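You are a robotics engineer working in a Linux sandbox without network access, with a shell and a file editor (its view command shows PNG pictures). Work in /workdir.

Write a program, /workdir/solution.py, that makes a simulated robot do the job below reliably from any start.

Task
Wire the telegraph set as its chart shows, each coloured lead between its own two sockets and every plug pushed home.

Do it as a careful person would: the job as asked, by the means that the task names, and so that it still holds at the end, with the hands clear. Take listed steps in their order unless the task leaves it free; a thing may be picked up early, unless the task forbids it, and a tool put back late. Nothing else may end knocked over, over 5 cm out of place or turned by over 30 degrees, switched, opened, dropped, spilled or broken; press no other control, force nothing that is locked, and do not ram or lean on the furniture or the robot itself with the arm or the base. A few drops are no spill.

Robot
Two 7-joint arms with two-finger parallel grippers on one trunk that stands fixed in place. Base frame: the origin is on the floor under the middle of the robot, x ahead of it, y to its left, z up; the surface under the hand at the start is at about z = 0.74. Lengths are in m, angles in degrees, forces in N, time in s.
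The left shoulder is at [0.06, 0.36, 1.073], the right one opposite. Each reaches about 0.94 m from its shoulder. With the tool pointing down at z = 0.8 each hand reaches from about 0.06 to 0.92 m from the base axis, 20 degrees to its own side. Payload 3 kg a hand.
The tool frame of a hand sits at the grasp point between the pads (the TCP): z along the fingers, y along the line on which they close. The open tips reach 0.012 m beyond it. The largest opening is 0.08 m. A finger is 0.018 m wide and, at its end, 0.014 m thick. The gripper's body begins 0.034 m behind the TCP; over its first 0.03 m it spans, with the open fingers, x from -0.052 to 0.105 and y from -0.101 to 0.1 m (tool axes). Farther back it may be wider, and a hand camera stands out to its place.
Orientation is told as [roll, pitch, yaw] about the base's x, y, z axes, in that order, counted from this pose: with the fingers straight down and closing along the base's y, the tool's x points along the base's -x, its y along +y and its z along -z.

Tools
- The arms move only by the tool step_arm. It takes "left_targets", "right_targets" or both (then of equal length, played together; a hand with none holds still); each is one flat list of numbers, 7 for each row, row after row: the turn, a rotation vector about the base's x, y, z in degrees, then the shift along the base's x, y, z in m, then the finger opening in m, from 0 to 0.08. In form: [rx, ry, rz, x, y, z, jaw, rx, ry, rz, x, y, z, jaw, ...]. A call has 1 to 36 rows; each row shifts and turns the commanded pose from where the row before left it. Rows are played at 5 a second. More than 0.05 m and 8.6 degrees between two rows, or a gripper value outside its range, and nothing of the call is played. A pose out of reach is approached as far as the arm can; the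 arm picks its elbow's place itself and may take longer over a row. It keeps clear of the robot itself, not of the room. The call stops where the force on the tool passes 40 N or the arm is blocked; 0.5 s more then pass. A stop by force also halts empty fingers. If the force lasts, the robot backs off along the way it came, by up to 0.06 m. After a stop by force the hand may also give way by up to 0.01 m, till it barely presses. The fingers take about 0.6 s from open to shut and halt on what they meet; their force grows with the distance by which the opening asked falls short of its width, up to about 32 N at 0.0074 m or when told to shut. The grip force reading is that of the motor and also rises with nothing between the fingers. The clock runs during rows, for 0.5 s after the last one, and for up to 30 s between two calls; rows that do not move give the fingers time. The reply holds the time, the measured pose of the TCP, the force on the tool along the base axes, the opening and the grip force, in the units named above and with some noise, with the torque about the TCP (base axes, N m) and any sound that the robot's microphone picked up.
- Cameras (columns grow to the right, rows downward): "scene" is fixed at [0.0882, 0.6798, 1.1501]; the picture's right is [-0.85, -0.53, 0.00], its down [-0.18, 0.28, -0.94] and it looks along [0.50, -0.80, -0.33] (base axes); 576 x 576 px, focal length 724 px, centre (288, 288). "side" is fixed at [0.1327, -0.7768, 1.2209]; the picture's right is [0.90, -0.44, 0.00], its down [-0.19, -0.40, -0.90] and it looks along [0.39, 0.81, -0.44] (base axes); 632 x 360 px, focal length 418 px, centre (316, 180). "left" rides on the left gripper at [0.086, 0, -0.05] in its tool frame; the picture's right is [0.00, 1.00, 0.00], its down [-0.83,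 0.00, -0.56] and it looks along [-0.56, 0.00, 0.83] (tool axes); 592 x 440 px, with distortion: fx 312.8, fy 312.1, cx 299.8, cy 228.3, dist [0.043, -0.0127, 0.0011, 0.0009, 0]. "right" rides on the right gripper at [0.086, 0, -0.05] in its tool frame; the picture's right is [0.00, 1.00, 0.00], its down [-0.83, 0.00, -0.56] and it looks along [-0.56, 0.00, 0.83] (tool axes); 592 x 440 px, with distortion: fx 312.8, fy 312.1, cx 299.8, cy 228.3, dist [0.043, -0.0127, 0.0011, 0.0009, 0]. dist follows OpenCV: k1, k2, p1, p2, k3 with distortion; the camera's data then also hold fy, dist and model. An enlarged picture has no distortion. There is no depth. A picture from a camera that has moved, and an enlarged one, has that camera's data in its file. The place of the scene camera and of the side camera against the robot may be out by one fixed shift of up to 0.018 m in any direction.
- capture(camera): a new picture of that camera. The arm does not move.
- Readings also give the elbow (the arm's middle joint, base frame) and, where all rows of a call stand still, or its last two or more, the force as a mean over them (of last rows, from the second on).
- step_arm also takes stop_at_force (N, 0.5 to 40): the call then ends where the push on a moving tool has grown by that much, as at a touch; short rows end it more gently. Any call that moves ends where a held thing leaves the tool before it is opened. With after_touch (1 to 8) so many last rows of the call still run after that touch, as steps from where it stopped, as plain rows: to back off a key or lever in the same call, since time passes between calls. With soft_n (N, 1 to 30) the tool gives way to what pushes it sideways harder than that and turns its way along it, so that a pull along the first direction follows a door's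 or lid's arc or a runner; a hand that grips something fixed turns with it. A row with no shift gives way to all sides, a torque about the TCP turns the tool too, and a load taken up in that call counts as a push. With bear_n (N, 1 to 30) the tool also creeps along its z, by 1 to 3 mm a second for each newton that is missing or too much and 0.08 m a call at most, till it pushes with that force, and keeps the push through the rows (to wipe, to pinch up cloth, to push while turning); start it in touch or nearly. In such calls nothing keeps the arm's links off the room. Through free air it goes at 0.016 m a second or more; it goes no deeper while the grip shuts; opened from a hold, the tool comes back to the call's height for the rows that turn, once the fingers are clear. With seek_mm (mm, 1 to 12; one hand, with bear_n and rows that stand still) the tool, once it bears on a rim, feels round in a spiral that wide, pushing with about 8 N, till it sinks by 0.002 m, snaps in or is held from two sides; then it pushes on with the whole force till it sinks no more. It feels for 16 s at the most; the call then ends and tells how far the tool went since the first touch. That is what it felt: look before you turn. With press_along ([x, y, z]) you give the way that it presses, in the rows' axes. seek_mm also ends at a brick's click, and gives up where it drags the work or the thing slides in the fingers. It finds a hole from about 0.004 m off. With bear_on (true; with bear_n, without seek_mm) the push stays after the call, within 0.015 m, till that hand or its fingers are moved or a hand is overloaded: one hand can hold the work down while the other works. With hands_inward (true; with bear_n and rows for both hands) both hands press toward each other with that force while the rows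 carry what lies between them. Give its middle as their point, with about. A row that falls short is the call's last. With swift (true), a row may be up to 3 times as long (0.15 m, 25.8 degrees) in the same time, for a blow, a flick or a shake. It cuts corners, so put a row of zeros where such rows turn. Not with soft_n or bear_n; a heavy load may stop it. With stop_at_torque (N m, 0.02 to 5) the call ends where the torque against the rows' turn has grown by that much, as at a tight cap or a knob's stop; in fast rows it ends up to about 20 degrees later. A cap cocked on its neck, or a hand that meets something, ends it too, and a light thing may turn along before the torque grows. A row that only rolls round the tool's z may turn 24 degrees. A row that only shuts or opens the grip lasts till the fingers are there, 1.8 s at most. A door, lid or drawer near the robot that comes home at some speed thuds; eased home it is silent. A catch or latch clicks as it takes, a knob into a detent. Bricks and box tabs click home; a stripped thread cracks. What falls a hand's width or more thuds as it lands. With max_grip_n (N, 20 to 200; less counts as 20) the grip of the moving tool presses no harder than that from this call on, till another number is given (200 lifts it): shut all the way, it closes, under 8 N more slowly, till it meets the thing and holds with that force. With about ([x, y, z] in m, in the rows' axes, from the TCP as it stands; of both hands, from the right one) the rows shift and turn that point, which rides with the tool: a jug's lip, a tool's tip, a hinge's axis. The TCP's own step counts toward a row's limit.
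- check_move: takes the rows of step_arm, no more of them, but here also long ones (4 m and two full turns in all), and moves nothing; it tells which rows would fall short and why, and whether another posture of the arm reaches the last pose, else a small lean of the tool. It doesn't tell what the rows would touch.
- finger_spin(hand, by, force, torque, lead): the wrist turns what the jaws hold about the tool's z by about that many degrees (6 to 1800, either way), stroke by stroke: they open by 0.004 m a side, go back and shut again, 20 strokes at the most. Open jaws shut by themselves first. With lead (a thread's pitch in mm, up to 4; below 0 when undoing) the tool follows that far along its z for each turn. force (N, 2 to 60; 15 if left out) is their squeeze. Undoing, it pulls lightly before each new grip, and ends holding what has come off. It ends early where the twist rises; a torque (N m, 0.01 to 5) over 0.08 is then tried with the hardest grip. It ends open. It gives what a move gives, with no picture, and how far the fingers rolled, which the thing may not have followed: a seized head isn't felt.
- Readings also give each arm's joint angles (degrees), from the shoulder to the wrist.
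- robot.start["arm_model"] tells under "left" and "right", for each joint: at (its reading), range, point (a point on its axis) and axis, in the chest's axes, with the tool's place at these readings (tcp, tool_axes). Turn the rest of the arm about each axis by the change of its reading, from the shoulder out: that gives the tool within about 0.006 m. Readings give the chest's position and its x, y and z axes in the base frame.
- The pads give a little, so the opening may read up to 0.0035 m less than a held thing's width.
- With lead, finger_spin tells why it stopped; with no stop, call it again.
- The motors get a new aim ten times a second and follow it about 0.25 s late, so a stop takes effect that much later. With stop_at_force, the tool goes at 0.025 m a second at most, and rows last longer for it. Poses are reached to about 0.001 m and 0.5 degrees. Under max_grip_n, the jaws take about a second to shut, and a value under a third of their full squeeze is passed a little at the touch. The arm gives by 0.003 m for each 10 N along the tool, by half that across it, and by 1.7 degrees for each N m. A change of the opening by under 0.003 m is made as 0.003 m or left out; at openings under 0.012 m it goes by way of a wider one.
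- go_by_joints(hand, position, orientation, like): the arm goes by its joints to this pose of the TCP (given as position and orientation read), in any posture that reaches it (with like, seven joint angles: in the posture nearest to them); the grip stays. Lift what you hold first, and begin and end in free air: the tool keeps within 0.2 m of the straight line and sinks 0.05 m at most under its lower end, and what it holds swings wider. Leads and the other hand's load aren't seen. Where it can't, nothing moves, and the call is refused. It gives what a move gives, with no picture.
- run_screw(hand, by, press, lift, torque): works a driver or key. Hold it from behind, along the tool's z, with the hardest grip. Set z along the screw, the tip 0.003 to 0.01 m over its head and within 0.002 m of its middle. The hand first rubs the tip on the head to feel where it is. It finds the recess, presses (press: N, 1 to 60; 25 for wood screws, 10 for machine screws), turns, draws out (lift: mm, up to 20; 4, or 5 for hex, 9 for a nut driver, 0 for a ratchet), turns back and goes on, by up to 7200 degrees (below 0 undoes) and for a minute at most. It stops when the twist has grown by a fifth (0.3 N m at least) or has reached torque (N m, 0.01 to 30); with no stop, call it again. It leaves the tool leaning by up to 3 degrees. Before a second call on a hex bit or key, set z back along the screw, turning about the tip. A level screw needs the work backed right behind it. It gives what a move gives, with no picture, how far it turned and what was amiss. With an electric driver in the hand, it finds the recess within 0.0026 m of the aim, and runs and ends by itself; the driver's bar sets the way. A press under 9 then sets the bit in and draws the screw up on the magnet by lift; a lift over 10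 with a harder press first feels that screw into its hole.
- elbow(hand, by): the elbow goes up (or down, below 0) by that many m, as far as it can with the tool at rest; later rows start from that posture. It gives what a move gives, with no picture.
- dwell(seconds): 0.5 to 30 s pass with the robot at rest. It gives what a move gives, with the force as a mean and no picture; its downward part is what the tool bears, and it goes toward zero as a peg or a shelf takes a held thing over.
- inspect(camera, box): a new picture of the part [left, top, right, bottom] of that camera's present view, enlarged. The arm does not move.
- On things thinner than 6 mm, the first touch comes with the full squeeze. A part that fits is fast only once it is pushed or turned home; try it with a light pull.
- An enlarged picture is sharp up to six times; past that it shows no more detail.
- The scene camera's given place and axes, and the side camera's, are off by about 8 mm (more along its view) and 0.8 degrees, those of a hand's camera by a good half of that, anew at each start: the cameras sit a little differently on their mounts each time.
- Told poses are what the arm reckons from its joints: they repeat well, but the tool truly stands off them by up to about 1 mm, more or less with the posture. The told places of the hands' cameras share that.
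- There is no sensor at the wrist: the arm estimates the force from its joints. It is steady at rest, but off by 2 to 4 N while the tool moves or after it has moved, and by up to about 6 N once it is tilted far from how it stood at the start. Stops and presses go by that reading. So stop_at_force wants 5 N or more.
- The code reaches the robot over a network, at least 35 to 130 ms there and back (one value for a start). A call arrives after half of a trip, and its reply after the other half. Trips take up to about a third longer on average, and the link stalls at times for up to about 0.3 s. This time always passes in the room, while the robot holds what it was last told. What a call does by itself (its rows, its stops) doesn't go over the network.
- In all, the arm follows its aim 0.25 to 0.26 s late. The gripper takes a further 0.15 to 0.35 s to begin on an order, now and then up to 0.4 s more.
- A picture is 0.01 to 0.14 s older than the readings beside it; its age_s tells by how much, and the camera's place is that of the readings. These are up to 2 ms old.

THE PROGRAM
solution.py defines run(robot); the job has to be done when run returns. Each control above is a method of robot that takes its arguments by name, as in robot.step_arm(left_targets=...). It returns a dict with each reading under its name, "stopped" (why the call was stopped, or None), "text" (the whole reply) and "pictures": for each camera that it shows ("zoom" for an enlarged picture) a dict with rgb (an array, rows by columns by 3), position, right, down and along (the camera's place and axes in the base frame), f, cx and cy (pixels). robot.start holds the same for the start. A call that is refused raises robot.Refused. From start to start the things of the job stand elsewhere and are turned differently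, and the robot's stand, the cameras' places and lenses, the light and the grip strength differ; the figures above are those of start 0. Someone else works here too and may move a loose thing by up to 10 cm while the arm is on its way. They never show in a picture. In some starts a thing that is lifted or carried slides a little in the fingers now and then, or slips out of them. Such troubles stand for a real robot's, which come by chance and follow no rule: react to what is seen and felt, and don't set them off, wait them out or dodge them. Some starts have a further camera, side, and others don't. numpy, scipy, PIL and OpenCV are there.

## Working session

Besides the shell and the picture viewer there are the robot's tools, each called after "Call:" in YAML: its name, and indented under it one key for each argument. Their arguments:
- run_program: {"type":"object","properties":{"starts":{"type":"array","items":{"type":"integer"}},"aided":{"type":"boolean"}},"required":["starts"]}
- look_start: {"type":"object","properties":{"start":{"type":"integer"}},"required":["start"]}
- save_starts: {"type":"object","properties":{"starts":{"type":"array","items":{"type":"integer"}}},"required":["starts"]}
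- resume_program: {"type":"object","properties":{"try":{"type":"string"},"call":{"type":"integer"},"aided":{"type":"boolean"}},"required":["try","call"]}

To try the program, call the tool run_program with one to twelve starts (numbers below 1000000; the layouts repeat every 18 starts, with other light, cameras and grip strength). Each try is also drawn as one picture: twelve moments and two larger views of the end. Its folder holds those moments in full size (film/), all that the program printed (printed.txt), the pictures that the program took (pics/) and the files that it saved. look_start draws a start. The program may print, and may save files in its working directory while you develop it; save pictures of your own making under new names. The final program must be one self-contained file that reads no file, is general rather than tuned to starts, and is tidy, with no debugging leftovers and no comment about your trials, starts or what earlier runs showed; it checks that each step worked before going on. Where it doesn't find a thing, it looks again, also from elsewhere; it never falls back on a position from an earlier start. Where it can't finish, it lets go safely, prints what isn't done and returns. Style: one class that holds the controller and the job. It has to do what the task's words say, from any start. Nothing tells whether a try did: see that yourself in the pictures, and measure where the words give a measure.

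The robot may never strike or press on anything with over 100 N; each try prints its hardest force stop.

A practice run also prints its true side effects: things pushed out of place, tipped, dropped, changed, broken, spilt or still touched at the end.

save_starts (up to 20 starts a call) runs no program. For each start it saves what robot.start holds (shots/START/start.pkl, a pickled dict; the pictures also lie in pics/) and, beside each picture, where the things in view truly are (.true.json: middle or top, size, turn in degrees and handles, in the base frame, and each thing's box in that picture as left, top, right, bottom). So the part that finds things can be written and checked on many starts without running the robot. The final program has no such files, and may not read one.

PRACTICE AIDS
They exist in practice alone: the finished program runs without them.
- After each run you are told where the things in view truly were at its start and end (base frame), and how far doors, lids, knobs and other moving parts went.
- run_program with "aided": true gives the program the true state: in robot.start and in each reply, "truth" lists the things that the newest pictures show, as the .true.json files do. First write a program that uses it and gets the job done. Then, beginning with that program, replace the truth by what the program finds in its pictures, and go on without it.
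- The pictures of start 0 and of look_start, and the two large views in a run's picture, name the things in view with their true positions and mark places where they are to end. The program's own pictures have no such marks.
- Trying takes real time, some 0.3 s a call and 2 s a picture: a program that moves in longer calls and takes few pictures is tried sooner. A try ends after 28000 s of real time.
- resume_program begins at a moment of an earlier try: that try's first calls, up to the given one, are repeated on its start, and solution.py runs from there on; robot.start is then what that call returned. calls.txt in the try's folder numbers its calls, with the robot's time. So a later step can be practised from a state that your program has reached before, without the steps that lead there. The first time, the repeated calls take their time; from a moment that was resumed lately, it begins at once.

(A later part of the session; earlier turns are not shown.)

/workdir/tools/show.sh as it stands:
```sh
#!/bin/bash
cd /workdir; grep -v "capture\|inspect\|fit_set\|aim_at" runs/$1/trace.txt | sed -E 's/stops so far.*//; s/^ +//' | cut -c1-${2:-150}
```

View /workdir/runs/042_start202/film.png

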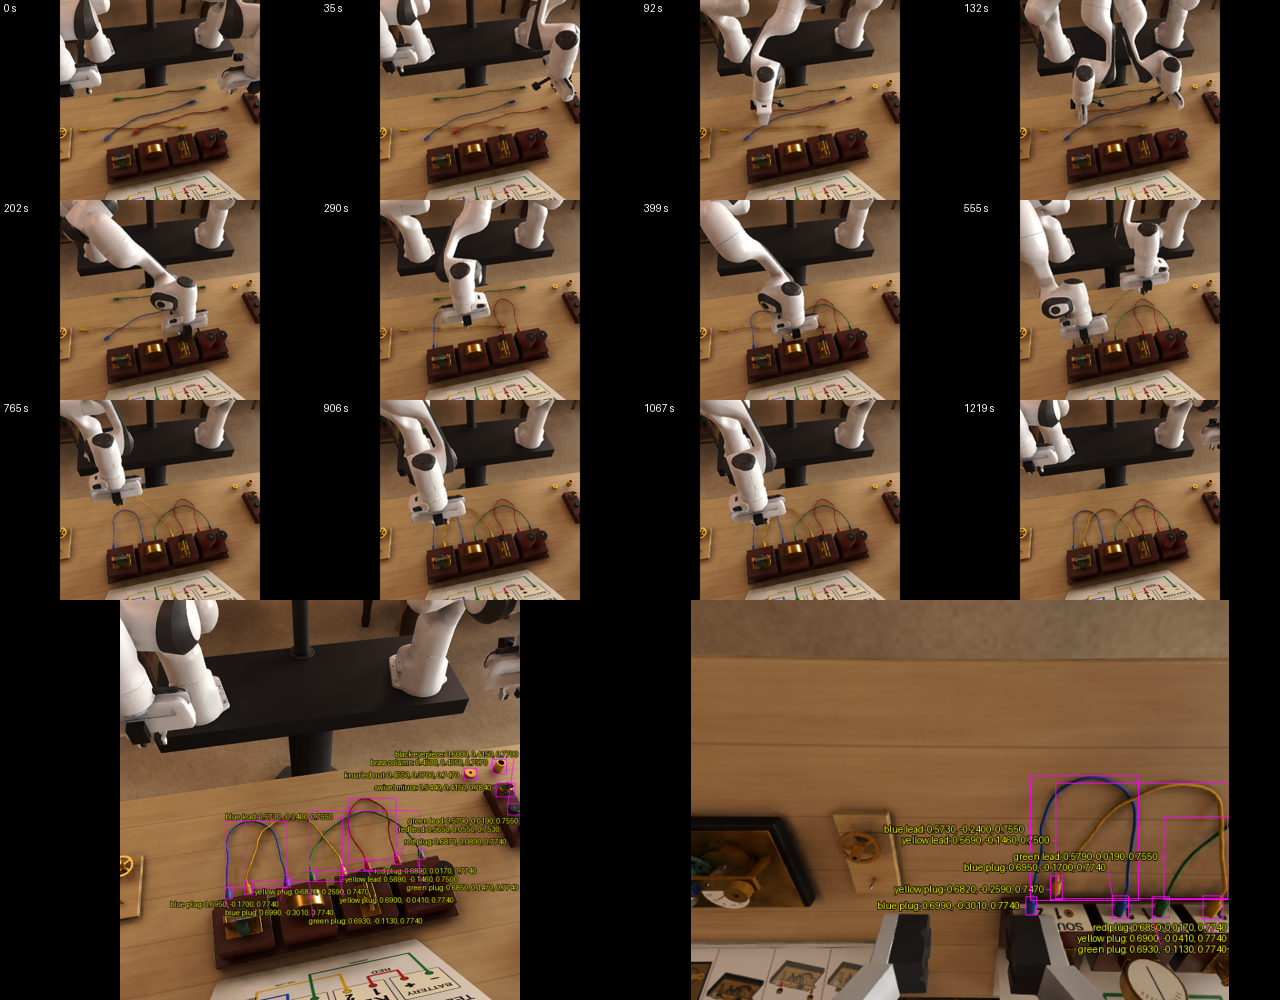

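```bash
cd /workdir && tools/show.sh 042_start202 230 > tmp/t202.txt; awk '/^#330 /,/^#356 /' tmp/t202.txt; echo ......; awk '/^#428 /,/^#433 /' tmp/t202.txt; echo ......;  awk '/^#464 /,/^#469 /' tmp/t202.txt; echo ......; awk '/^#500 /,/^#526 /' tmp/t202.txt
```

```text
#330 t543.4  l [0.4953, 0.1724, 0.9939] [-0.2, -12.4, 1.2] F[-1.1, -1.3, -1.8] o0.0132 r [0.5018, -0.1279, 0.9937] [0.0, -11.8, 1.7] F[0.1, 0.1, -1.1] o0.0127 
> insert (right, 6)
#332 t546.5  l [0.5476, 0.0346, 0.9193] [0.0, -11.9, 1.5] F[-0.9, -0.8, -1.1] o0.013 r [0.6359, -0.2728, 0.8439] [0.1, -12.3, 1.4] F[-0.2, 1.2, 0.9] o0.0127 
< fit_held_plug ([ 0.0113 -0.0001 -0.0202], -30.85, 1.095) 0.6s
#335 t551.6 {'stop_at_force': 10} r [0.6667, -0.2424, 0.7857] [0.0, -30.3, 1.4] F[-1.3, 1.4, 0.0] o0.0127 
#336 t552.4 {'stop_at_force': 10} r [0.667, -0.2426, 0.7858] [-0.2, -30.8, 1.4] F[-0.7, 1.4, 1.0] o0.0127 
#337 t555.1 {'stop_at_force': 9} r [0.6755, -0.2429, 0.7865] [0.5, -30.9, 1.2] F[-6.2, -1.2, 0.2] o0.0127 
#338 t556.1  r [0.6755, -0.2429, 0.7865] [0.5, -30.9, 1.2] F[-9.4, -1.3, 0.3] o0.0127 
#339 t557.1  r [0.6757, -0.2428, 0.7862] [0.5, -30.8, 1.2] F[-14.4, -1.3, 0.0] o0.0127 
#340 t558.0  r [0.6766, -0.2429, 0.785] [0.5, -30.7, 1.3] F[-16.0, -0.8, -1.7] o0.0127 
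#341 t559.0  r [0.6777, -0.2431, 0.7838] [0.5, -30.8, 1.4] F[-17.8, -0.8, -3.2] o0.0127 
#342 t559.9  r [0.6788, -0.2428, 0.7828] [0.5, -30.9, 1.5] F[-18.5, -0.3, -3.3] o0.0127 
#343 t560.9  r [0.6794, -0.2429, 0.7822] [0.5, -30.8, 1.5] F[-20.0, 0.2, -3.6] o0.0127 
#344 t561.9  r [0.681, -0.2427, 0.7808] [0.5, -30.8, 1.6] F[-20.9, 0.3, -4.9] o0.013 
#345 t562.8  r [0.6824, -0.2427, 0.7798] [0.4, -30.8, 1.6] F[-20.2, 1.1, -4.6] o0.013 
#346 t563.8  r [0.6841, -0.2428, 0.7789] [0.4, -30.8, 1.6] F[-19.3, 0.8, -4.6] o0.013 
#347 t564.7  r [0.6861, -0.2429, 0.7785] [0.5, -30.8, 1.5] F[-19.0, 1.3, -4.1] o0.0132 
#348 t565.7  r [0.6877, -0.2427, 0.7776] [0.4, -30.8, 1.5] F[-19.1, 1.5, -3.6] o0.0132 
#349 t566.6  r [0.6888, -0.2429, 0.7771] [0.4, -30.9, 1.5] F[-18.6, 1.2, -2.6] o0.0132 
#350 t567.6  r [0.6898, -0.2428, 0.7774] [0.4, -30.8, 1.5] F[-19.2, 1.3, -2.3] o0.0132 
#351 t568.6  r [0.6896, -0.2434, 0.78] [0.4, -31.1, 1.4] F[-5.3, 1.2, -0.2] o0.0132 
< push_home True 0.0s
#352 t570.3  r [0.6895, -0.2433, 0.7803] [0.4, -31.1, 1.3] F[-0.3, 0.1, -0.6] o0.026 
#353 t571.9  r [0.6653, -0.2452, 0.9117] [-0.2, -30.8, 1.7] F[0.4, 0.4, 0.4] o0.026 
> insert (left, 3)
#355 t577.5  l [0.6297, -0.0126, 0.843] [0.0, -11.9, 1.5] F[-1.3, -1.9, -0.2] o0.013 r [0.3594, -0.5989, 1.0196] [-0.1, -0.6, -0.1] F[0.5, 1.0, 0.3] o0.026 
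< fit_held_plug ([ 0.0166  0.0003 -0.0105], -10.2, 1.171) 0.6s
#358 t582.8 {'stop_at_force': 10} l [0.6624, -0.0405, 0.782] [0.0, -10.1, 1.5] F[-2.5, -0.3, -2.1] o0.013 
#359 t583.5 {'stop_at_force': 10} l [0.6644, -0.0419, 0.7808] [0.0, -10.2, 1.5] F[-1.6, 0.0, -0.6] o0.013 
#360 t586.1 {'stop_at_force': 9} l [0.6722, -0.041, 0.7812] [0.1, -10.1, 1.6] F[-4.9, 1.4, -0.2] o0.013 
#361 t587.0  l [0.6729, -0.0411, 0.7812] [0.1, -10.0, 1.6] F[-8.8, 1.2, -0.1] o0.013 
#362 t588.0  l [0.6735, -0.041, 0.7812] [0.1, -10.0, 1.5] F[-10.0, 0.2, -0.3] o0.013 
#363 t588.9  l [0.6765, -0.0408, 0.7812] [0.1, -10.1, 1.5] F[-7.1, -0.4, 0.7] o0.013 
#364 t589.9  l [0.677, -0.0408, 0.7811] [0.1, -10.0, 1.6] F[-10.7, 1.0, 1.4] o0.013 
#365 t590.9  l [0.6775, -0.0408, 0.7812] [0.2, -9.8, 1.5] F[-14.3, 1.6, 1.1] o0.013 
#366 t591.8  l [0.678, -0.0407, 0.7814] [0.2, -9.7, 1.6] F[-16.3, 2.4, 1.2] o0.013 
#367 t592.8  l [0.6781, -0.0406, 0.7814] [0.2, -9.7, 1.5] F[-17.8, 0.7, 1.3] o0.013 
#368 t593.7  l [0.6791, -0.041, 0.7813] [0.2, -9.6, 1.5] F[-21.6, 1.8, 2.0] o0.013 
#369 t594.7  l [0.6792, -0.0409, 0.7814] [0.2, -9.5, 1.4] F[-21.5, 0.3, 0.3] o0.013 
#370 t595.6  l [0.6819, -0.0407, 0.7813] [0.5, -9.8, 1.3] F[-19.7, 1.2, -1.5] o0.0132  heard: snap
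#371 t596.6  l [0.6824, -0.0406, 0.7812] [0.6, -9.9, 1.3] F[-21.0, 0.6, -1.3] o0.0132 
#372 t597.6  l [0.6824, -0.0405, 0.7811] [0.5, -9.9, 1.1] F[-6.5, -3.2, -4.1] o0.0132 
< push_home True 0.0s
#373 t599.3  l [0.6823, -0.0405, 0.7811] [0.5, -9.9, 1.1] F[-2.5, -0.8, -1.5] o0.026 
#374 t600.9  l [0.6755, -0.0397, 0.9219] [-0.1, -10.2, 1.1] F[-0.3, -0.8, -2.8] o0.026 
== step at 374
> check_plugs ()
#376 t605.0  l [0.6933, 0.0624, 0.9556] [-0.2, 24.3, 1.7] F[-0.2, 0.2, -1.0] o0.026 r [0.7003, -0.2156, 0.9607] [0.2, 24.5, 1.5] F[0.0, -0.6, 2.6] o0.026 
< plug_gaps {0:-0.00108 1:-0.001112 2:-0.001232 3:-0.0008806 4:-0.001476 5:-0.001766 7:-0.001749} 0.4s
#379 t607.8  l [0.5684, 0.0803, 0.9661] [0.1, -10.6, 1.5] F[-1.8, 0.0, -0.8] o0.026 r [0.573, -0.239, 0.9669] [0.0, -10.8, 1.5] F[1.5, 0.1, 1.5] o0.026 
< check_plugs {} 0.4s
== step at 381
> check_set ()
#382 t609.5  l [0.566, 0.0813, 0.9674] [0.0, -10.6, 1.6] F[-0.9, 1.2, -1.8] o0.026 r [0.5739, -0.2389, 0.967] [0.0, -10.8, 1.5] F[1.3, 0.7, 0.2] o0.026 
#386 t611.2  l [0.5699, 0.1698, 1.0383] [-0.1, 17.7, -0.2] F[-0.7, -0.6, -2.5] o0.0021 r [0.5689, -0.2485, 1.041] [0.0, 17.8, 0.2] F[0.2, -0.1, 0.9] o0.0022 
#390 t613.8  l [0.4201, 0.4001, 0.9996] [0.0, 0.2, -0.3] F[0.0, -1.8, -0.6] o0.026 r [0.4199, -0.3998, 0.9998] [0.1, -0.1, -0.2] F[0.9, 0.5, 0.0] o0.0262 
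#391 go_by_joints {'hand': 'left', 'position': [0.42, 0.4, 1.000030328583529], 'orientation': [0.0, 0.0, 0.0], 'like': [0.0, -28.0, 0.0, 158.0, 0.0, 50.0, 0.0]}
#392 go_by_joints {'hand': 'right', 'position': [0.42, -0.4, 1.000030328583529], 'orientation': [0.0, 0.0, 0.0], 'like': [0.0, -28.0, 0.0, 158.0, 0.0, 50.0, 0.0]}
< survey (<yellow cov  [[ 0.683 -0.243] -24 m0.90 L450 NOGRIP loop]>) 1.1s
> relay (<yellow cov  [[ 0.683 -0.243] -24 m0.90 L450 NOGRIP loop]>)
> pick (1, (0.3545, right, ([ 0.6464 -0.2277  0.747 ], -18.34, 12)), (0.0008, 0.0075))
#394 t620.7  r [0.6457, -0.2275, 0.9213] [-0.4, -11.7, -18.6] F[-1.7, 0.7, 1.0] o0.0262 
#395 t622.0  r [0.6471, -0.2278, 0.7995] [0.3, -12.1, -18.1] F[-0.6, -0.3, 0.1] o0.0262 
#396 t624.6 {'stop_at_force': 8} r [0.6461, -0.2279, 0.7602] [-0.2, -12.2, -18.0] F[-0.8, 1.2, 0.4] o0.0262 
#397 t627.0 {'stop_at_force': 6} r [0.6466, -0.2276, 0.7545] [0.3, -12.1, -18.6] F[-1.2, 1.2, 0.3] o0.0262 stopped in row 9 (right hand): the force on the tool changed by as much as was asked; the commanded pose now lies on the ro
#398 t627.7  r [0.6455, -0.2276, 0.7555] [-0.3, -11.7, -18.0] F[0.0, -0.2, 0.1] o0.0262 
< touch_down True 0.0s
#399 t629.1  r [0.6455, -0.2276, 0.7556] [-0.3, -11.7, -18.0] F[-0.2, -0.1, 0.1] o0.0029 
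> put_plug_down (right, 0.03935)
#400 t631.0  l [0.3597, 0.5996, 1.0204] [-0.1, -0.1, -0.1] F[-0.9, -1.0, -0.1] o0.026 
< course ([ 0.4596 -0.2845  0.8   ], -123.6, 12) ([ 0.4596 -0.2845  0.8   ], -123.6, 12) cost [0.76, 0.77, 0.78] 820
#402 t650.1 {'stop_at_force': 11} r [0.4584, -0.2853, 0.8002] [0.1, -12.2, -124.0] F[-0.2, 1.7, 0.8] o0.0029 
#403 t650.9  r [0.4604, -0.2838, 0.8001] [0.1, -12.2, -123.4] F[-0.3, 0.2, 0.6] o0.0029 
#404 t653.5 {'stop_at_force': 8} r [0.4596, -0.2847, 0.7612] [-0.1, -11.7, -123.4] F[0.1, 0.9, 2.1] o0.0029 
#405 t656.2 {'stop_at_force': 6} r [0.4592, -0.2853, 0.7542] [-0.1, -11.7, -123.4] F[0.2, -0.3, 2.3] o0.0029 stopped in row 11 (right hand): the force on the tool changed by as much as was asked; the commanded pose now lies on the
#406 t657.0  r [0.4593, -0.284, 0.7544] [0.1, -12.2, -124.0] F[-0.5, -1.7, 1.2] o0.0029 
< touch_down True 0.0s
#407 t658.1  r [0.4594, -0.2841, 0.7543] [0.1, -12.2, -124.0] F[-0.5, -1.6, 0.7] o0.0259 
#408 t659.7  r [0.465, -0.2747, 0.9193] [0.1, -12.1, -123.9] F[1.1, 0.9, 1.7] o0.0259 
== step at 408
> check_set ()
#409 t664.7  l [0.5654, 0.0796, 0.9663] [0.0, -10.7, 1.4] F[-1.8, 0.6, -0.9] o0.026 r [0.5727, -0.24, 0.9667] [-0.3, -11.1, 1.3] F[0.2, 0.8, 0.2] o0.0259 
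#413 t666.4  l [0.5693, 0.1713, 1.0391] [-0.2, 18.1, -0.1] F[0.8, -0.3, -2.8] o0.0022 r [0.5687, -0.2478, 1.0408] [0.1, 18.1, 0.2] F[0.2, -0.2, 2.1] o0.0018 
#417 t669.2  l [0.42, 0.4, 1.0001] [0.3, -0.1, -0.2] F[0.6, -1.8, -0.9] o0.0262 r [0.4203, -0.4004, 1.0004] [0.1, 0.0, -0.1] F[0.8, 0.4, 0.0] o0.0258 
#418 go_by_joints {'hand': 'right', 'position': [0.42, -0.4, 1.000030328583529], 'orientation': [0.0, 0.0, 0.0], 'like': [0.0, -28.0, 0.0, 158.0, 0.0, 50.0, 0.0]}
< survey (<yellow cov  [[ 0.38 -0.36] -143 m0.91 L455 r -0.07]>) 1.1s
> wire (<yellow cov  [[ 0.38 -0.36] -143 m0.91 L455 r -0.07]>)
> pick_plug (1, (-0.07128, right, ([ 0.3859 -0.3564  0.747 ], -143.1, 12)))
#420 t676.9  r [0.386, -0.3567, 0.9203] [0.1, -11.8, -143.4] F[0.5, 0.5, 1.3] o0.0258 
#422 t678.4  r [0.3852, -0.3574, 0.7996] [0.0, -12.1, -143.2] F[-0.1, 0.3, 0.8] o0.0258 
#423 t681.7 {'stop_at_force': 8} r [0.3852, -0.3566, 0.7607] [0.0, -12.0, -142.7] F[0.7, 0.0, 1.2] o0.0258 
#424 t684.5 {'stop_at_force': 6} r [0.385, -0.3574, 0.7536] [-0.1, -12.1, -143.2] F[-0.2, 0.6, 0.7] o0.0258 stopped in row 11 (right hand): the force on the tool changed by as much as was asked; the commanded pose now lies on the 
#425 t685.2  r [0.3862, -0.3576, 0.7546] [-0.1, -12.1, -143.2] F[0.1, 0.5, 1.1] o0.0258 
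< touch_down True 0.0s
#426 t686.6  r [0.3862, -0.3576, 0.7546] [-0.1, -12.1, -143.2] F[0.1, 0.5, 1.0] o0.0132 
> lift_by_one_plug (right, 6)
#427 t688.4  l [0.3596, 0.6009, 1.0204] [-0.1, -0.1, 0.1] F[-0.3, -1.2, -2.5] o0.0262 
#428 t701.9 {'stop_at_force': 11} r [0.5532, -0.2463, 0.9201] [0.0, -12.0, 1.5] F[-0.7, 1.1, 1.7] o0.0132 
> insert (right, 6)
#430 t703.7  l [0.3599, 0.6003, 1.02] [0.1, -0.1, -0.3] F[0.1, -1.0, -0.6] o0.0262 r [0.6344, -0.2716, 0.8432] [0.1, -11.9, 1.4] F[-0.7, 0.3, 0.2] o0.0132 
< fit_held_plug ([ 0.0101 -0.0001 -0.0224], -40.6, 1.046) 0.6s
! insert RuntimeError('the plug sits badly in the fingers')
! wire RuntimeError('the plug sits badly in the fingers')
PRINT setback: the plug sits badly in the fingers
#433 t705.6  r [0.6236, -0.2722, 0.9186] [0.1, -11.8, 1.4] F[-0.5, 1.4, 0.5] o0.0132 
> put_plug_down (right)
#434 t706.5  l [0.36, 0.6002, 1.0199] [0.1, -0.1, 0.2] F[-0.2, -1.3, -2.2] o0.0262 
< course ([ 0.5415 -0.3623  0.8   ], -103.7, 12) ([ 0.5415 -0.3623  0.8   ], -103.7, 12) cost [0.5, 0.51, 0.54] 820
#436 t719.7 {'stop_at_force': 11} r [0.5424, -0.3612, 0.8003] [-0.1, -12.0, -103.8] F[0.7, 0.0, 2.1] o0.013 
#437 t720.5  r [0.5418, -0.3624, 0.8005] [-0.1, -12.0, -103.9] F[0.0, 0.4, 1.4] o0.013 
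#438 t723.0 {'stop_at_force': 8} r [0.5413, -0.3627, 0.76] [-0.2, -12.1, -103.4] F[0.4, 1.8, 0.0] o0.013 
#439 t725.1 {'stop_at_force': 6} r [0.5413, -0.363, 0.7573] [0.4, -11.9, -103.5] F[-0.6, -0.6, 4.2] o0.013 stopped in row 8 (right hand): the force on the tool changed by as much as was asked; the commanded pose now lies on the ro
#440 t725.9  r [0.5418, -0.3622, 0.7574] [-0.1, -11.9, -103.9] F[-0.2, -0.7, 3.0] o0.013 
< touch_down True 0.0s
#441 t727.2  r [0.5417, -0.362, 0.7572] [-0.1, -11.9, -103.9] F[0.3, -0.6, 1.9] o0.026 
#442 t728.8  r [0.5438, -0.3517, 0.919] [0.0, -11.8, -103.9] F[0.2, 1.0, 0.8] o0.026 
#444 t732.2  l [0.4194, 0.3999, 1.0001] [0.1, 0.0, 0.2] F[-1.8, 1.2, -1.1] o0.0262 r [0.421, -0.4008, 0.9996] [0.1, -0.3, 0.1] F[0.6, 2.4, 0.6] o0.026 
#445 go_by_joints {'hand': 'right', 'position': [0.42, -0.4, 1.000030328583529], 'orientation': [0.0, 0.0, 0.0], 'like': [0.0, -28.0, 0.0, 158.0, 0.0, 50.0, 0.0]}
== step at 445
> check_set ()
#446 t736.7  l [0.5654, 0.0796, 0.9664] [0.1, -10.8, 1.1] F[-1.6, 0.0, -1.4] o0.0262 r [0.5711, -0.2388, 0.9666] [0.2, -10.7, 1.5] F[0.1, 0.0, 0.3] o0.026 
#450 t738.6  l [0.5698, 0.172, 1.0397] [-0.3, 17.9, -0.1] F[-0.2, 0.5, -1.1] o0.0024 r [0.5693, -0.2477, 1.0408] [-0.1, 18.1, 0.2] F[-0.2, -0.4, 1.6] o0.002 
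#454 t741.1  l [0.4197, 0.4003, 0.9989] [-0.1, 0.2, 0.1] F[0.0, -2.0, -1.4] o0.0265 r [0.4206, -0.4008, 0.9997] [0.1, 0.0, 0.1] F[1.4, -0.7, -0.4] o0.026 
< survey (<yellow cov  [[ 0.55  -0.374] -70 m0.93 L455 r -0.07]>) 1.0s
> wire (<yellow cov  [[ 0.55  -0.374] -70 m0.93 L455 r -0.07]>)
> pick_plug (1, (-0.07366, right, ([ 0.5476 -0.3683  0.747 ], -69.55, 12)))
#456 t744.2  r [0.5472, -0.3684, 0.9211] [-0.2, -12.3, -69.8] F[0.1, 0.4, 1.7] o0.026 
#458 t745.7  r [0.5478, -0.3696, 0.7995] [0.1, -11.9, -69.6] F[-0.8, 1.4, 1.4] o0.026 
#459 t748.3 {'stop_at_force': 8} r [0.5482, -0.3703, 0.7603] [0.2, -11.8, -69.6] F[-1.1, 0.3, 0.5] o0.026 
#460 t750.8 {'stop_at_force': 6} r [0.548, -0.3696, 0.7541] [-0.1, -11.9, -69.6] F[0.5, 1.4, 0.5] o0.026 stopped in row 10 (right hand): the force on the tool changed by as much as was asked; the commanded pose now lies on the row
#461 t751.5  r [0.5477, -0.3705, 0.7553] [-0.1, -12.0, -69.6] F[-0.2, 0.3, 0.8] o0.026 
< touch_down True 0.0s
#462 t752.9  r [0.5476, -0.3705, 0.7552] [-0.1, -12.0, -69.6] F[-0.2, 0.3, 0.8] o0.0129 
> lift_by_one_plug (right, 6)
#463 t754.6  l [0.3596, 0.6004, 1.0203] [0.0, -0.3, 0.0] F[0.0, -2.1, -1.0] o0.0265 
#464 t765.1 {'stop_at_force': 11} r [0.5568, -0.2454, 0.9196] [-0.1, -12.1, 1.5] F[-0.8, 1.1, -0.2] o0.0129 
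> insert (right, 6)
#466 t766.9  l [0.3604, 0.6003, 1.0201] [-0.2, 0.3, 0.0] F[-1.3, -0.9, -1.6] o0.0265 r [0.6363, -0.2724, 0.8441] [-0.1, -12.1, 1.5] F[-0.9, 2.2, 0.5] o0.0129 
< fit_held_plug ([ 0.0177 -0.0001 -0.0088], -0.5641, 1.045) 0.6s
! insert RuntimeError('the plug sits badly in the fingers')
! wire RuntimeError('the plug sits badly in the fingers')
PRINT setback: the plug sits badly in the fingers
#469 t768.8  r [0.6249, -0.2725, 0.9193] [0.4, -12.1, 1.3] F[-1.1, 0.5, -0.1] o0.0129 
> put_plug_down (right)
#470 t769.8  l [0.36, 0.5999, 1.02] [0.2, -0.2, 0.0] F[-0.7, -1.3, -0.5] o0.0265 
< course ([ 0.5433 -0.3628  0.8   ], -103.6, 12) ([ 0.5433 -0.3628  0.8   ], -103.6, 12) cost [0.5, 0.51, 0.54] 820
#472 t782.9 {'stop_at_force': 11} r [0.5433, -0.3629, 0.7996] [-0.1, -12.0, -103.1] F[0.6, 0.3, 1.1] o0.0127 
#473 t783.7  r [0.5433, -0.3625, 0.8] [-0.1, -12.0, -103.6] F[0.4, 0.4, 1.5] o0.0127 
#474 t786.2 {'stop_at_force': 8} r [0.5433, -0.3623, 0.7615] [-0.1, -12.0, -103.6] F[-0.3, 0.5, 0.9] o0.0127 
#475 t788.5 {'stop_at_force': 6} r [0.5434, -0.3623, 0.7547] [0.3, -11.9, -103.7] F[0.3, 0.8, 1.0] o0.0127 stopped in row 8 (right hand): the force on the tool changed by as much as was asked; the commanded pose now lies on the ro
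#476 t789.2  r [0.5434, -0.3633, 0.7558] [-0.2, -11.9, -103.6] F[-0.2, 0.6, 1.6] o0.0127 
< touch_down True 0.0s
#477 t790.4  r [0.5434, -0.3633, 0.7558] [-0.2, -11.9, -103.6] F[-0.2, 0.4, 1.5] o0.0258 
#478 t792.1  r [0.5453, -0.3534, 0.9196] [0.1, -12.1, -103.6] F[0.3, 0.4, 0.9] o0.0258 
#480 t795.6  l [0.4203, 0.399, 1.0001] [-0.1, -0.1, 0.0] F[-1.2, -0.2, -2.3] o0.0265 r [0.4194, -0.3993, 0.9992] [0.0, -0.1, -0.1] F[0.8, 0.8, 1.0] o0.0258 
#481 go_by_joints {'hand': 'right', 'position': [0.42, -0.4, 1.000030328583529], 'orientation': [0.0, 0.0, 0.0], 'like': [0.0, -28.0, 0.0, 158.0, 0.0, 50.0, 0.0]}
== step at 481
> check_set ()
#482 t800.3  l [0.5671, 0.0796, 0.9653] [0.1, -10.7, 1.5] F[-3.5, -1.6, -0.7] o0.0265 r [0.573, -0.2385, 0.9682] [0.0, -11.2, 1.4] F[-0.5, -0.3, 1.2] o0.0258 
#486 t802.0  l [0.5707, 0.1724, 1.04] [-0.1, 17.9, 0.0] F[-0.3, -0.1, -0.9] o0.0028 r [0.5693, -0.248, 1.0403] [-0.1, 18.2, 0.1] F[-1.1, 0.4, 0.4] o0.0017 
#490 t804.7  l [0.4198, 0.3993, 1.0001] [0.1, 0.2, -0.1] F[-0.8, -0.2, 0.6] o0.0258 r [0.42, -0.4002, 0.9997] [0.1, 0.1, 0.1] F[0.0, 0.8, 0.4] o0.0258 
< survey (<yellow cov  [[ 0.552 -0.372] -68 m0.93 L455 r -0.07]>) 1.0s
> wire (<yellow cov  [[ 0.552 -0.372] -68 m0.93 L455 r -0.07]>)
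< truncated lines 164-293 >
...92 7:-0.0001466} 0.3s
< check_plugs {6:0.02002} 0.3s
> push_again (6, 0.02002)
#602 t1021.9  l [0.3609, 0.5987, 1.0209] [-0.1, 0.2, 0.2] F[0.4, -1.4, -1.7] o0.0258 r [0.6507, -0.2436, 0.9197] [0.0, -12.0, 2.0] F[0.5, 1.6, 0.8] o0.026 
#603 t1028.2 {'stop_at_force': 10} r [0.6711, -0.2434, 0.7807] [0.0, -12.0, 2.1] F[0.2, 0.6, 0.8] o0.026 
#604 t1029.0 {'stop_at_force': 10} r [0.6701, -0.2437, 0.7812] [0.0, -12.0, 1.5] F[-0.8, 1.9, 0.4] o0.026 
#605 t1030.1  r [0.6701, -0.2436, 0.781] [0.0, -12.0, 1.5] F[-0.9, 1.8, 0.5] o0.0 
! push_again RuntimeError('the plug in SOUNDER 1 cannot be gripped')
PRINT setback: the plug in SOUNDER 1 cannot be gripped
#606 t1031.5  r [0.6701, -0.2436, 0.781] [0.0, -12.0, 1.5] F[-0.9, 1.7, 0.8] o0.026 
#607 t1033.0  r [0.6595, -0.2432, 0.9188] [0.0, -12.0, 1.6] F[-0.7, 2.0, 0.6] o0.026 
#609 t1035.2  l [0.42, 0.4003, 1.0004] [0.0, -0.1, -0.1] F[-0.7, 0.1, -2.5] o0.0258 r [0.4204, -0.3995, 1.0005] [0.1, -0.4, 0.2] F[2.0, 0.8, 1.3] o0.026 
== step at 609
> check_plugs ()
#611 t1039.0  l [0.6945, 0.0643, 0.9579] [0.0, 24.1, 1.9] F[0.2, 0.3, -1.5] o0.0258 r [0.7046, -0.216, 0.9613] [0.0, 24.4, 1.7] F[-0.5, -0.4, 2.8] o0.026 
< plug_gaps {0:-5.731e-05 1:4.872e-05 2:9.862e-05 3:0.0008591 4:-0.0003394 5:-0.0005194 6:0.01976 7:-0.0002324} 0.3s
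< check_plugs {6:0.01973} 0.3s
> push_again (6, 0.01973)
#614 t1043.2  l [0.3593, 0.6001, 1.021] [0.0, 0.2, -0.2] F[0.0, -1.7, -2.1] o0.0258 r [0.6501, -0.2434, 0.9191] [-0.2, -11.7, 1.9] F[-0.3, 0.9, 0.7] o0.026 
#615 t1049.5 {'stop_at_force': 10} r [0.6701, -0.2433, 0.7809] [0.1, -12.1, 1.8] F[-0.9, 0.7, 1.3] o0.026 
#616 t1050.2 {'stop_at_force': 10} r [0.6702, -0.2422, 0.781] [0.0, -12.1, 1.8] F[0.1, -0.3, 1.5] o0.026 
#617 t1051.6  r [0.6703, -0.2423, 0.781] [0.0, -12.1, 1.8] F[0.1, -0.3, 1.5] o0.0 
! push_again RuntimeError('the plug in SOUNDER 1 cannot be gripped')
PRINT setback: the plug in SOUNDER 1 cannot be gripped
#618 t1052.9  r [0.6703, -0.2423, 0.781] [0.0, -12.1, 1.8] F[-0.1, -0.3, 1.6] o0.026 
#619 t1055.3  r [0.6607, -0.2433, 0.918] [0.0, -12.1, 1.8] F[-1.0, 1.0, 0.3] o0.026 
#621 t1058.2  l [0.4197, 0.4001, 0.9985] [0.0, -0.1, -0.1] F[-1.7, -1.5, -0.4] o0.0258 r [0.42, -0.3993, 1.0005] [0.0, 0.1, 0.1] F[-1.1, 1.1, 0.5] o0.026 
== step at 621
> check_plugs ()
#623 t1061.9  l [0.6964, 0.0636, 0.9585] [-0.1, 23.9, 2.2] F[-0.5, 0.8, -1.7] o0.0258 r [0.7036, -0.2169, 0.9594] [0.0, 23.9, 1.8] F[-1.9, -0.2, 1.5] o0.026 
< plug_gaps {0:-3.682e-05 1:0.0003798 2:0.0001498 3:0.000812 4:-0.0003267 5:-0.0005257 6:0.02003 7:-0.0001834} 0.3s
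< check_plugs {6:0.02011} 0.3s
> push_again (6, 0.02011)
#626 t1066.9  l [0.3601, 0.6001, 1.0191] [0.2, 0.1, -0.2] F[-0.9, -0.5, -1.5] o0.0258 r [0.6495, -0.2445, 0.9195] [0.1, -11.8, 2.0] F[-0.5, 1.0, 0.4] o0.026 
#627 t1073.1 {'stop_at_force': 10} r [0.6698, -0.2427, 0.781] [0.1, -11.8, 2.0] F[1.1, 1.4, -0.2] o0.026 
#628 t1073.9 {'stop_at_force': 10} r [0.6704, -0.243, 0.7809] [-0.5, -12.1, 2.1] F[0.7, 1.5, 0.5] o0.026 
#629 t1075.3  r [0.6704, -0.2431, 0.7808] [-0.5, -12.1, 2.1] F[0.6, 1.4, 0.7] o0.0 
! push_again RuntimeError('the plug in SOUNDER 1 cannot be gripped')
PRINT setback: the plug in SOUNDER 1 cannot be gripped
#630 t1076.6  r [0.6704, -0.2431, 0.7808] [-0.5, -12.1, 2.1] F[0.6, 1.5, 0.6] o0.026 
#631 t1078.2  r [0.6589, -0.2444, 0.9187] [0.1, -12.1, 2.0] F[1.7, -0.4, -0.4] o0.026 
#633 t1080.4  l [0.4203, 0.3999, 0.9999] [-0.1, 0.3, -0.1] F[-1.2, 0.3, -1.7] o0.0258 r [0.4202, -0.3992, 1.0006] [0.2, -0.4, 0.1] F[0.2, -0.3, 0.9] o0.026 
== step at 633
> check_plugs ()
#635 t1083.2  l [0.695, 0.0631, 0.9572] [0.2, 23.8, 1.9] F[0.0, 0.6, -1.9] o0.0258 r [0.7043, -0.215, 0.9598] [0.0, 24.5, 2.2] F[-0.7, -0.7, 2.4] o0.026 
< plug_gaps {0:-0.0002447 1:0.0001506 2:-2.084e-05 3:0.0007991 4:-0.0003074 5:-0.0003869 6:0.02008 7:7.23e-05} 0.3s
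< check_plugs {6:0.02001} 0.3s
> push_again (6, 0.02001)
#638 t1088.2  l [0.3618, 0.5995, 1.0189] [-0.4, 0.2, 0.0] F[-1.0, -2.6, -1.7] o0.0258 r [0.6497, -0.2451, 0.9195] [0.2, -12.1, 1.6] F[-0.2, 1.9, 2.0] o0.026 
#639 t1094.5 {'stop_at_force': 10} r [0.6704, -0.2428, 0.781] [-0.3, -12.0, 1.7] F[-0.3, 1.4, 1.0] o0.026 
#640 t1095.3 {'stop_at_force': 10} r [0.6705, -0.2426, 0.7812] [0.2, -12.1, 2.1] F[-1.0, 1.7, 0.0] o0.026 
#641 t1096.6  r [0.6706, -0.2429, 0.7811] [0.2, -12.1, 2.1] F[-0.8, 1.7, 0.1] o0.0 
! push_again RuntimeError('the plug in SOUNDER 1 cannot be gripped')
PRINT setback: the plug in SOUNDER 1 cannot be gripped
#642 t1098.0  r [0.6706, -0.2429, 0.7811] [0.2, -12.1, 2.1] F[-0.9, 1.7, 0.2] o0.026 
#643 t1100.3  r [0.6606, -0.2438, 0.9184] [-0.2, -11.8, 2.2] F[-0.2, 0.5, 1.2] o0.026 
#645 t1103.3  l [0.4189, 0.4013, 1.0002] [0.1, -0.2, 0.1] F[-0.3, -1.5, -2.0] o0.0258 r [0.4196, -0.3986, 0.9996] [0.1, -0.2, -0.1] F[0.5, 0.8, -0.2] o0.026 
== step at 645
> check_plugs ()
#647 t1106.9  l [0.6963, 0.0641, 0.9573] [0.0, 24.3, 2.1] F[1.0, 0.1, -3.0] o0.0258 r [0.703, -0.2161, 0.9615] [0.3, 24.1, 2.1] F[-1.4, -0.1, 2.8] o0.026 
< plug_gaps {0:0.0001613 1:0.0003625 2:0.0001993 3:0.0009087 4:-0.0003476 5:-0.000465 6:0.02016 7:-0.0001649} 0.3s
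< check_plugs {6:0.02023} 0.3s
> push_again (6, 0.02023)
#650 t1111.9  l [0.3614, 0.5989, 1.0198] [0.2, 0.1, 0.1] F[-1.2, -0.9, -1.6] o0.0258 r [0.6505, -0.2438, 0.9194] [-0.1, -11.7, 1.9] F[-0.6, 1.6, 1.3] o0.026 
#651 t1118.2 {'stop_at_force': 10} r [0.6701, -0.2429, 0.7809] [-0.2, -12.1, 1.9] F[1.0, 0.2, 1.9] o0.026 
#652 t1119.0 {'stop_at_force': 10} r [0.6701, -0.2431, 0.7811] [-0.2, -12.2, 1.9] F[1.0, 0.2, 2.1] o0.026 
#653 t1120.3  r [0.6701, -0.2432, 0.7811] [0.3, -12.3, 1.8] F[0.1, 2.0, 2.4] o0.0 
! push_again RuntimeError('the plug in SOUNDER 1 cannot be gripped')
PRINT setback: the plug in SOUNDER 1 cannot be gripped
#654 t1121.7  r [0.6701, -0.2432, 0.7811] [0.3, -12.3, 1.8] F[0.1, 2.0, 2.6] o0.026 
#655 t1124.0  r [0.6602, -0.2438, 0.9172] [-0.3, -12.1, 1.9] F[0.0, 1.1, 1.7] o0.026 
#657 t1127.0  l [0.4187, 0.4006, 0.9995] [-0.1, 0.0, -0.2] F[-0.6, -0.9, -2.1] o0.0258 r [0.4209, -0.3999, 1.0016] [0.1, 0.2, 0.1] F[-0.1, 0.1, 1.9] o0.026 
== step at 657
> check_plugs ()
#659 t1130.8  l [0.6956, 0.0631, 0.9577] [-0.1, 24.2, 2.1] F[-0.3, 0.5, -1.6] o0.0258 r [0.7025, -0.2157, 0.9594] [0.1, 23.8, 1.9] F[1.0, -0.4, 1.4] o0.026 
< plug_gaps {0:-0.0004841 1:-0.0002053 2:-1.907e-05 3:0.0008451 4:-0.0004162 5:-0.0004977 6:0.02021 7:-9.787e-05} 0.3s
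< check_plugs {6:0.02009} 0.3s
> push_again (6, 0.02009)
#662 t1135.8  l [0.3611, 0.5991, 1.0202] [0.2, 0.0, 0.1] F[-0.3, -0.3, -1.0] o0.0258 r [0.6496, -0.2448, 0.9195] [-0.2, -11.7, 1.8] F[-0.2, 0.0, 1.7] o0.026 
#663 t1142.1 {'stop_at_force': 10} r [0.6699, -0.2433, 0.7806] [0.2, -12.3, 1.7] F[-0.2, 1.1, 1.4] o0.026 
#664 t1142.8 {'stop_at_force': 10} r [0.6702, -0.2425, 0.7805] [-0.1, -11.9, 2.2] F[-0.1, 1.3, 3.3] o0.026 
#665 t1144.2  r [0.6702, -0.2425, 0.7804] [-0.1, -11.9, 2.2] F[0.0, 1.2, 2.7] o0.0 
! push_again RuntimeError('the plug in SOUNDER 1 cannot be gripped')
PRINT setback: the plug in SOUNDER 1 cannot be gripped
#666 t1145.6  r [0.6702, -0.2426, 0.7804] [-0.1, -11.9, 2.2] F[-0.1, 1.3, 2.8] o0.026 
#667 t1147.1  r [0.6597, -0.2436, 0.9192] [-0.1, -11.8, 2.2] F[-1.0, 1.8, 0.4] o0.026 
#669 t1150.1  l [0.4184, 0.4011, 1.0] [0.2, 0.0, 0.0] F[0.3, -1.1, -2.5] o0.0258 r [0.4212, -0.4004, 1.0005] [0.0, -0.1, -0.2] F[0.1, 0.9, 1.0] o0.026 
== step at 669
> check_plugs ()
#671 t1153.9  l [0.6956, 0.0626, 0.9573] [-0.3, 24.2, 1.7] F[0.7, 1.2, -1.8] o0.0258 r [0.7026, -0.2148, 0.96] [0.1, 24.3, 2.3] F[-0.3, 0.2, 1.4] o0.026 
< plug_gaps {0:-9.831e-05 1:0.0002731 2:4.477e-05 3:0.0007736 4:-0.0001702 5:-0.0003876 6:0.02027 7:-3.142e-05} 0.3s
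< check_plugs {6:0.02027} 0.3s
> push_again (6, 0.02027)
#674 t1158.3  l [0.3589, 0.6005, 1.0199] [-0.1, -0.1, 0.1] F[-0.7, -1.4, -2.4] o0.0258 r [0.6501, -0.2442, 0.9196] [0.2, -12.2, 1.5] F[0.4, 1.5, 0.3] o0.026 
#675 t1164.5 {'stop_at_force': 10} r [0.6695, -0.2427, 0.7814] [-0.1, -12.0, 1.9] F[-0.2, 0.7, 3.1] o0.026 
#676 t1165.5 {'stop_at_force': 10} r [0.6707, -0.2432, 0.7805] [-0.1, -12.0, 1.8] F[-0.7, 0.8, 0.5] o0.026 
#677 t1166.8  r [0.6707, -0.2432, 0.7806] [-0.1, -12.0, 1.9] F[-0.8, 0.7, 0.5] o0.0 
! push_again RuntimeError('the plug in SOUNDER 1 cannot be gripped')
PRINT setback: the plug in SOUNDER 1 cannot be gripped
#678 t1168.2  r [0.6707, -0.2432, 0.7806] [-0.1, -12.0, 1.9] F[-0.6, 1.0, 0.6] o0.026 
#679 t1169.7  r [0.6595, -0.2438, 0.9195] [-0.1, -12.0, 1.9] F[0.7, 1.6, 1.8] o0.026 
#681 t1172.7  l [0.4194, 0.4007, 1.0001] [0.0, 0.0, 0.1] F[-1.2, -1.4, -0.5] o0.0258 r [0.4217, -0.3994, 0.9998] [0.3, 0.0, 0.3] F[-0.3, 0.4, 2.2] o0.026 
== step at 681
> check_plugs ()
#683 t1176.3  l [0.6957, 0.0634, 0.9567] [0.0, 24.3, 1.6] F[1.0, -0.6, -0.8] o0.0258 r [0.7033, -0.2164, 0.9593] [-0.1, 24.2, 1.5] F[0.2, 0.0, 2.3] o0.026 
< plug_gaps {0:-9.145e-06 1:0.0003968 2:0.0001427 3:0.0008633 4:-0.0003252 5:-0.0005039 6:0.02008 7:-0.0003228} 0.3s
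< check_plugs {6:0.02026} 0.3s
> push_again (6, 0.02026)
#686 t1181.3  l [0.3604, 0.5978, 1.0215] [-0.2, -0.1, 0.1] F[0.5, 0.0, -2.0] o0.0258 r [0.6505, -0.2435, 0.9197] [-0.1, -11.8, 2.1] F[0.1, 1.5, 1.2] o0.026 
#687 t1187.6 {'stop_at_force': 10} r [0.6709, -0.2438, 0.7799] [-0.1, -11.8, 2.1] F[-1.3, 0.7, 1.4] o0.026 
#688 t1188.4 {'stop_at_force': 10} r [0.6699, -0.243, 0.781] [0.2, -12.3, 1.6] F[-1.1, -1.0, 1.5] o0.026 
#689 t1189.7  r [0.67, -0.2429, 0.781] [0.2, -12.3, 1.6] F[-0.9, -0.8, 1.1] o0.0 
! push_again RuntimeError('the plug in SOUNDER 1 cannot be gripped')
PRINT setback: the plug in SOUNDER 1 cannot be gripped
#690 t1191.1  r [0.67, -0.243, 0.781] [0.2, -12.3, 1.6] F[-1.1, -0.8, 1.3] o0.026 
#691 t1192.6  r [0.6593, -0.2431, 0.9187] [0.2, -12.2, 1.6] F[0.2, 2.3, 1.0] o0.026 
#693 t1195.6  l [0.4195, 0.4008, 1.0001] [0.2, -0.2, 0.1] F[-1.4, -1.9, -1.8] o0.0258 r [0.4209, -0.399, 1.0011] [-0.2, -0.4, 0.2] F[0.3, 0.4, 1.3] o0.026 
== step at 693
> check_plugs ()
#695 t1199.3  l [0.6956, 0.0633, 0.9578] [0.0, 24.6, 1.9] F[-1.2, -1.1, -2.1] o0.0258 r [0.7028, -0.2155, 0.9589] [-0.1, 24.3, 1.7] F[0.9, -0.9, 2.2] o0.026 
< plug_gaps {0:-0.0001828 1:0.0001202 2:9.731e-05 3:0.0008694 4:-0.0002578 5:-0.000319 6:0.02032 7:0.0001253} 0.3s
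< check_plugs {6:0.02017} 0.3s
> push_again (6, 0.02017)
#698 t1204.5  l [0.3594, 0.5984, 1.0195] [0.1, -0.4, 0.1] F[-2.5, -2.9, -1.7] o0.0258 r [0.6499, -0.2441, 0.9202] [-0.2, -11.6, 1.9] F[1.7, -0.2, 1.1] o0.026 
#699 t1210.7 {'stop_at_force': 10} r [0.6699, -0.2437, 0.7808] [-0.1, -12.3, 2.2] F[0.0, 0.0, 0.9] o0.026 
#700 t1211.5 {'stop_at_force': 10} r [0.67, -0.2437, 0.7808] [0.1, -11.9, 1.7] F[0.5, 0.2, 1.2] o0.026 
#701 t1212.9  r [0.67, -0.2437, 0.7808] [0.1, -11.9, 1.6] F[0.4, 0.2, 1.2] o0.0 
! push_again RuntimeError('the plug in SOUNDER 1 cannot be gripped')
PRINT setback: the plug in SOUNDER 1 cannot be gripped
#702 t1214.2  r [0.67, -0.2437, 0.7808] [0.1, -11.9, 1.7] F[0.4, 0.2, 1.2] o0.026 
#703 t1215.8  r [0.6598, -0.2432, 0.9192] [0.1, -12.0, 1.7] F[0.0, 0.8, 1.6] o0.026 
#705 t1218.7  l [0.4199, 0.3998, 1.0001] [0.0, 0.0, -0.2] F[-2.2, -0.1, -0.9] o0.0258 r [0.4206, -0.4, 0.9998] [-0.1, 0.0, 0.2] F[0.0, 1.6, 1.2] o0.026 
== step at 705
......
#428 t701.9 {'stop_at_force': 11} r [0.5532, -0.2463, 0.9201] [0.0, -12.0, 1.5] F[-0.7, 1.1, 1.7] o0.0132 
> insert (right, 6)
#430 t703.7  l [0.3599, 0.6003, 1.02] [0.1, -0.1, -0.3] F[0.1, -1.0, -0.6] o0.0262 r [0.6344, -0.2716, 0.8432] [0.1, -11.9, 1.4] F[-0.7, 0.3, 0.2] o0.0132 
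< fit_held_plug ([ 0.0101 -0.0001 -0.0224], -40.6, 1.046) 0.6s
! insert RuntimeError('the plug sits badly in the fingers')
! wire RuntimeError('the plug sits badly in the fingers')
PRINT setback: the plug sits badly in the fingers
#433 t705.6  r [0.6236, -0.2722, 0.9186] [0.1, -11.8, 1.4] F[-0.5, 1.4, 0.5] o0.0132 
......
#464 t765.1 {'stop_at_force': 11} r [0.5568, -0.2454, 0.9196] [-0.1, -12.1, 1.5] F[-0.8, 1.1, -0.2] o0.0129 
> insert (right, 6)
#466 t766.9  l [0.3604, 0.6003, 1.0201] [-0.2, 0.3, 0.0] F[-1.3, -0.9, -1.6] o0.0265 r [0.6363, -0.2724, 0.8441] [-0.1, -12.1, 1.5] F[-0.9, 2.2, 0.5] o0.0129 
< fit_held_plug ([ 0.0177 -0.0001 -0.0088], -0.5641, 1.045) 0.6s
! insert RuntimeError('the plug sits badly in the fingers')
! wire RuntimeError('the plug sits badly in the fingers')
PRINT setback: the plug sits badly in the fingers
#469 t768.8  r [0.6249, -0.2725, 0.9193] [0.4, -12.1, 1.3] F[-1.1, 0.5, -0.1] o0.0129 
......
#500 t829.4 {'stop_at_force': 11} r [0.5561, -0.2458, 0.9194] [0.3, -12.1, 1.1] F[-0.3, 1.1, 0.9] o0.0129 
> insert (right, 6)
#502 t831.2  l [0.3595, 0.5999, 1.0204] [0.0, -0.3, -0.1] F[-1.1, -0.7, -0.3] o0.0258 r [0.6362, -0.273, 0.8448] [-0.2, -12.0, 1.9] F[-0.2, 2.4, 1.4] o0.0129 
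< fit_held_plug ([ 0.0103 -0.0001 -0.017 ], -30.57, 1.087) 0.6s
#505 t836.5 {'stop_at_force': 10} r [0.6703, -0.2424, 0.7825] [0.1, -30.4, 1.3] F[-0.6, 0.0, 0.9] o0.0129 
#506 t837.3 {'stop_at_force': 10} r [0.6704, -0.2423, 0.7834] [0.1, -30.5, 1.3] F[-0.5, 0.0, 1.0] o0.0129 
#507 t840.0 {'stop_at_force': 9} r [0.6761, -0.2424, 0.7839] [0.0, -30.9, 1.4] F[-0.9, 1.0, 0.4] o0.0127 stopped in row 10 (right hand): the force on the tool changed by as much as was asked; the commanded pose now lies on the row
#508 t856.9 {'bear_n': 8, 'seek_mm': 5} r [0.6774, -0.2419, 0.7893] [-0.1, -30.8, 1.8] F[-8.3, 2.6, 0.1] o0.0127  the right tool went since the first touch: [0.0011, 0.0005, 0.0055]
#509 t857.9  r [0.6774, -0.2419, 0.7893] [-0.1, -30.8, 1.6] F[-10.8, 0.7, 0.7] o0.0127 
#510 t858.8  r [0.6782, -0.2418, 0.7884] [-0.2, -30.7, 1.8] F[-14.5, 1.7, -0.3] o0.0132 
#511 t859.8  r [0.6791, -0.2418, 0.7874] [-0.2, -30.5, 1.8] F[-14.2, 2.2, -1.6] o0.0132 
#512 t860.7  r [0.6796, -0.2419, 0.7869] [-0.3, -30.5, 1.7] F[-17.2, 0.6, -2.7] o0.013 
#513 t861.7  r [0.6815, -0.2417, 0.7852] [-0.2, -30.5, 1.7] F[-15.4, -0.1, -3.0] o0.013 
#514 t862.7  r [0.6824, -0.2417, 0.7845] [-0.3, -30.5, 1.7] F[-17.1, 0.0, -3.0] o0.013 
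#515 t863.6  r [0.6844, -0.2416, 0.785] [-0.2, -30.6, 1.7] F[-15.5, 0.0, -3.2] o0.0132 
#516 t864.6  r [0.6861, -0.2413, 0.7839] [-0.2, -30.6, 1.7] F[-15.9, -0.8, -3.0] o0.0132 
#517 t865.5  r [0.6873, -0.2415, 0.783] [-0.2, -30.6, 1.7] F[-15.6, 0.5, -2.9] o0.0132 
#518 t866.5  r [0.6892, -0.2416, 0.7831] [-0.2, -30.7, 1.7] F[-16.3, 0.2, -2.0] o0.0132 
#519 t867.5  r [0.6906, -0.2416, 0.7826] [-0.2, -30.7, 1.7] F[-16.0, 1.8, -3.6] o0.0132 
#520 t868.4  r [0.6927, -0.2415, 0.7815] [-0.2, -30.7, 1.6] F[-14.9, -0.1, -2.7] o0.0133 
#521 t869.4  r [0.6942, -0.2413, 0.782] [-0.2, -30.7, 1.6] F[-14.2, 0.5, -2.4] o0.0133 
#522 t870.3  r [0.6943, -0.2415, 0.7837] [-0.1, -30.7, 1.6] F[-5.8, 1.7, -1.0] o0.0133 
< push_home True 0.1s
#523 t872.1  r [0.6943, -0.2413, 0.784] [-0.1, -30.7, 1.6] F[-1.5, 2.1, 0.9] o0.0263 
#524 t873.7  r [0.6701, -0.2426, 0.9137] [-0.2, -30.6, 1.6] F[0.9, 0.5, 1.5] o0.0263 
== step at 524
> check_plugs ()
#526 t878.3  l [0.6936, 0.0649, 0.9588] [0.1, 23.9, 1.7] F[0.4, -1.0, -1.4] o0.0258 r [0.7012, -0.2144, 0.9607] [0.0, 24.0, 1.3] F[0.5, 0.3, 0.9] o0.0263 
```

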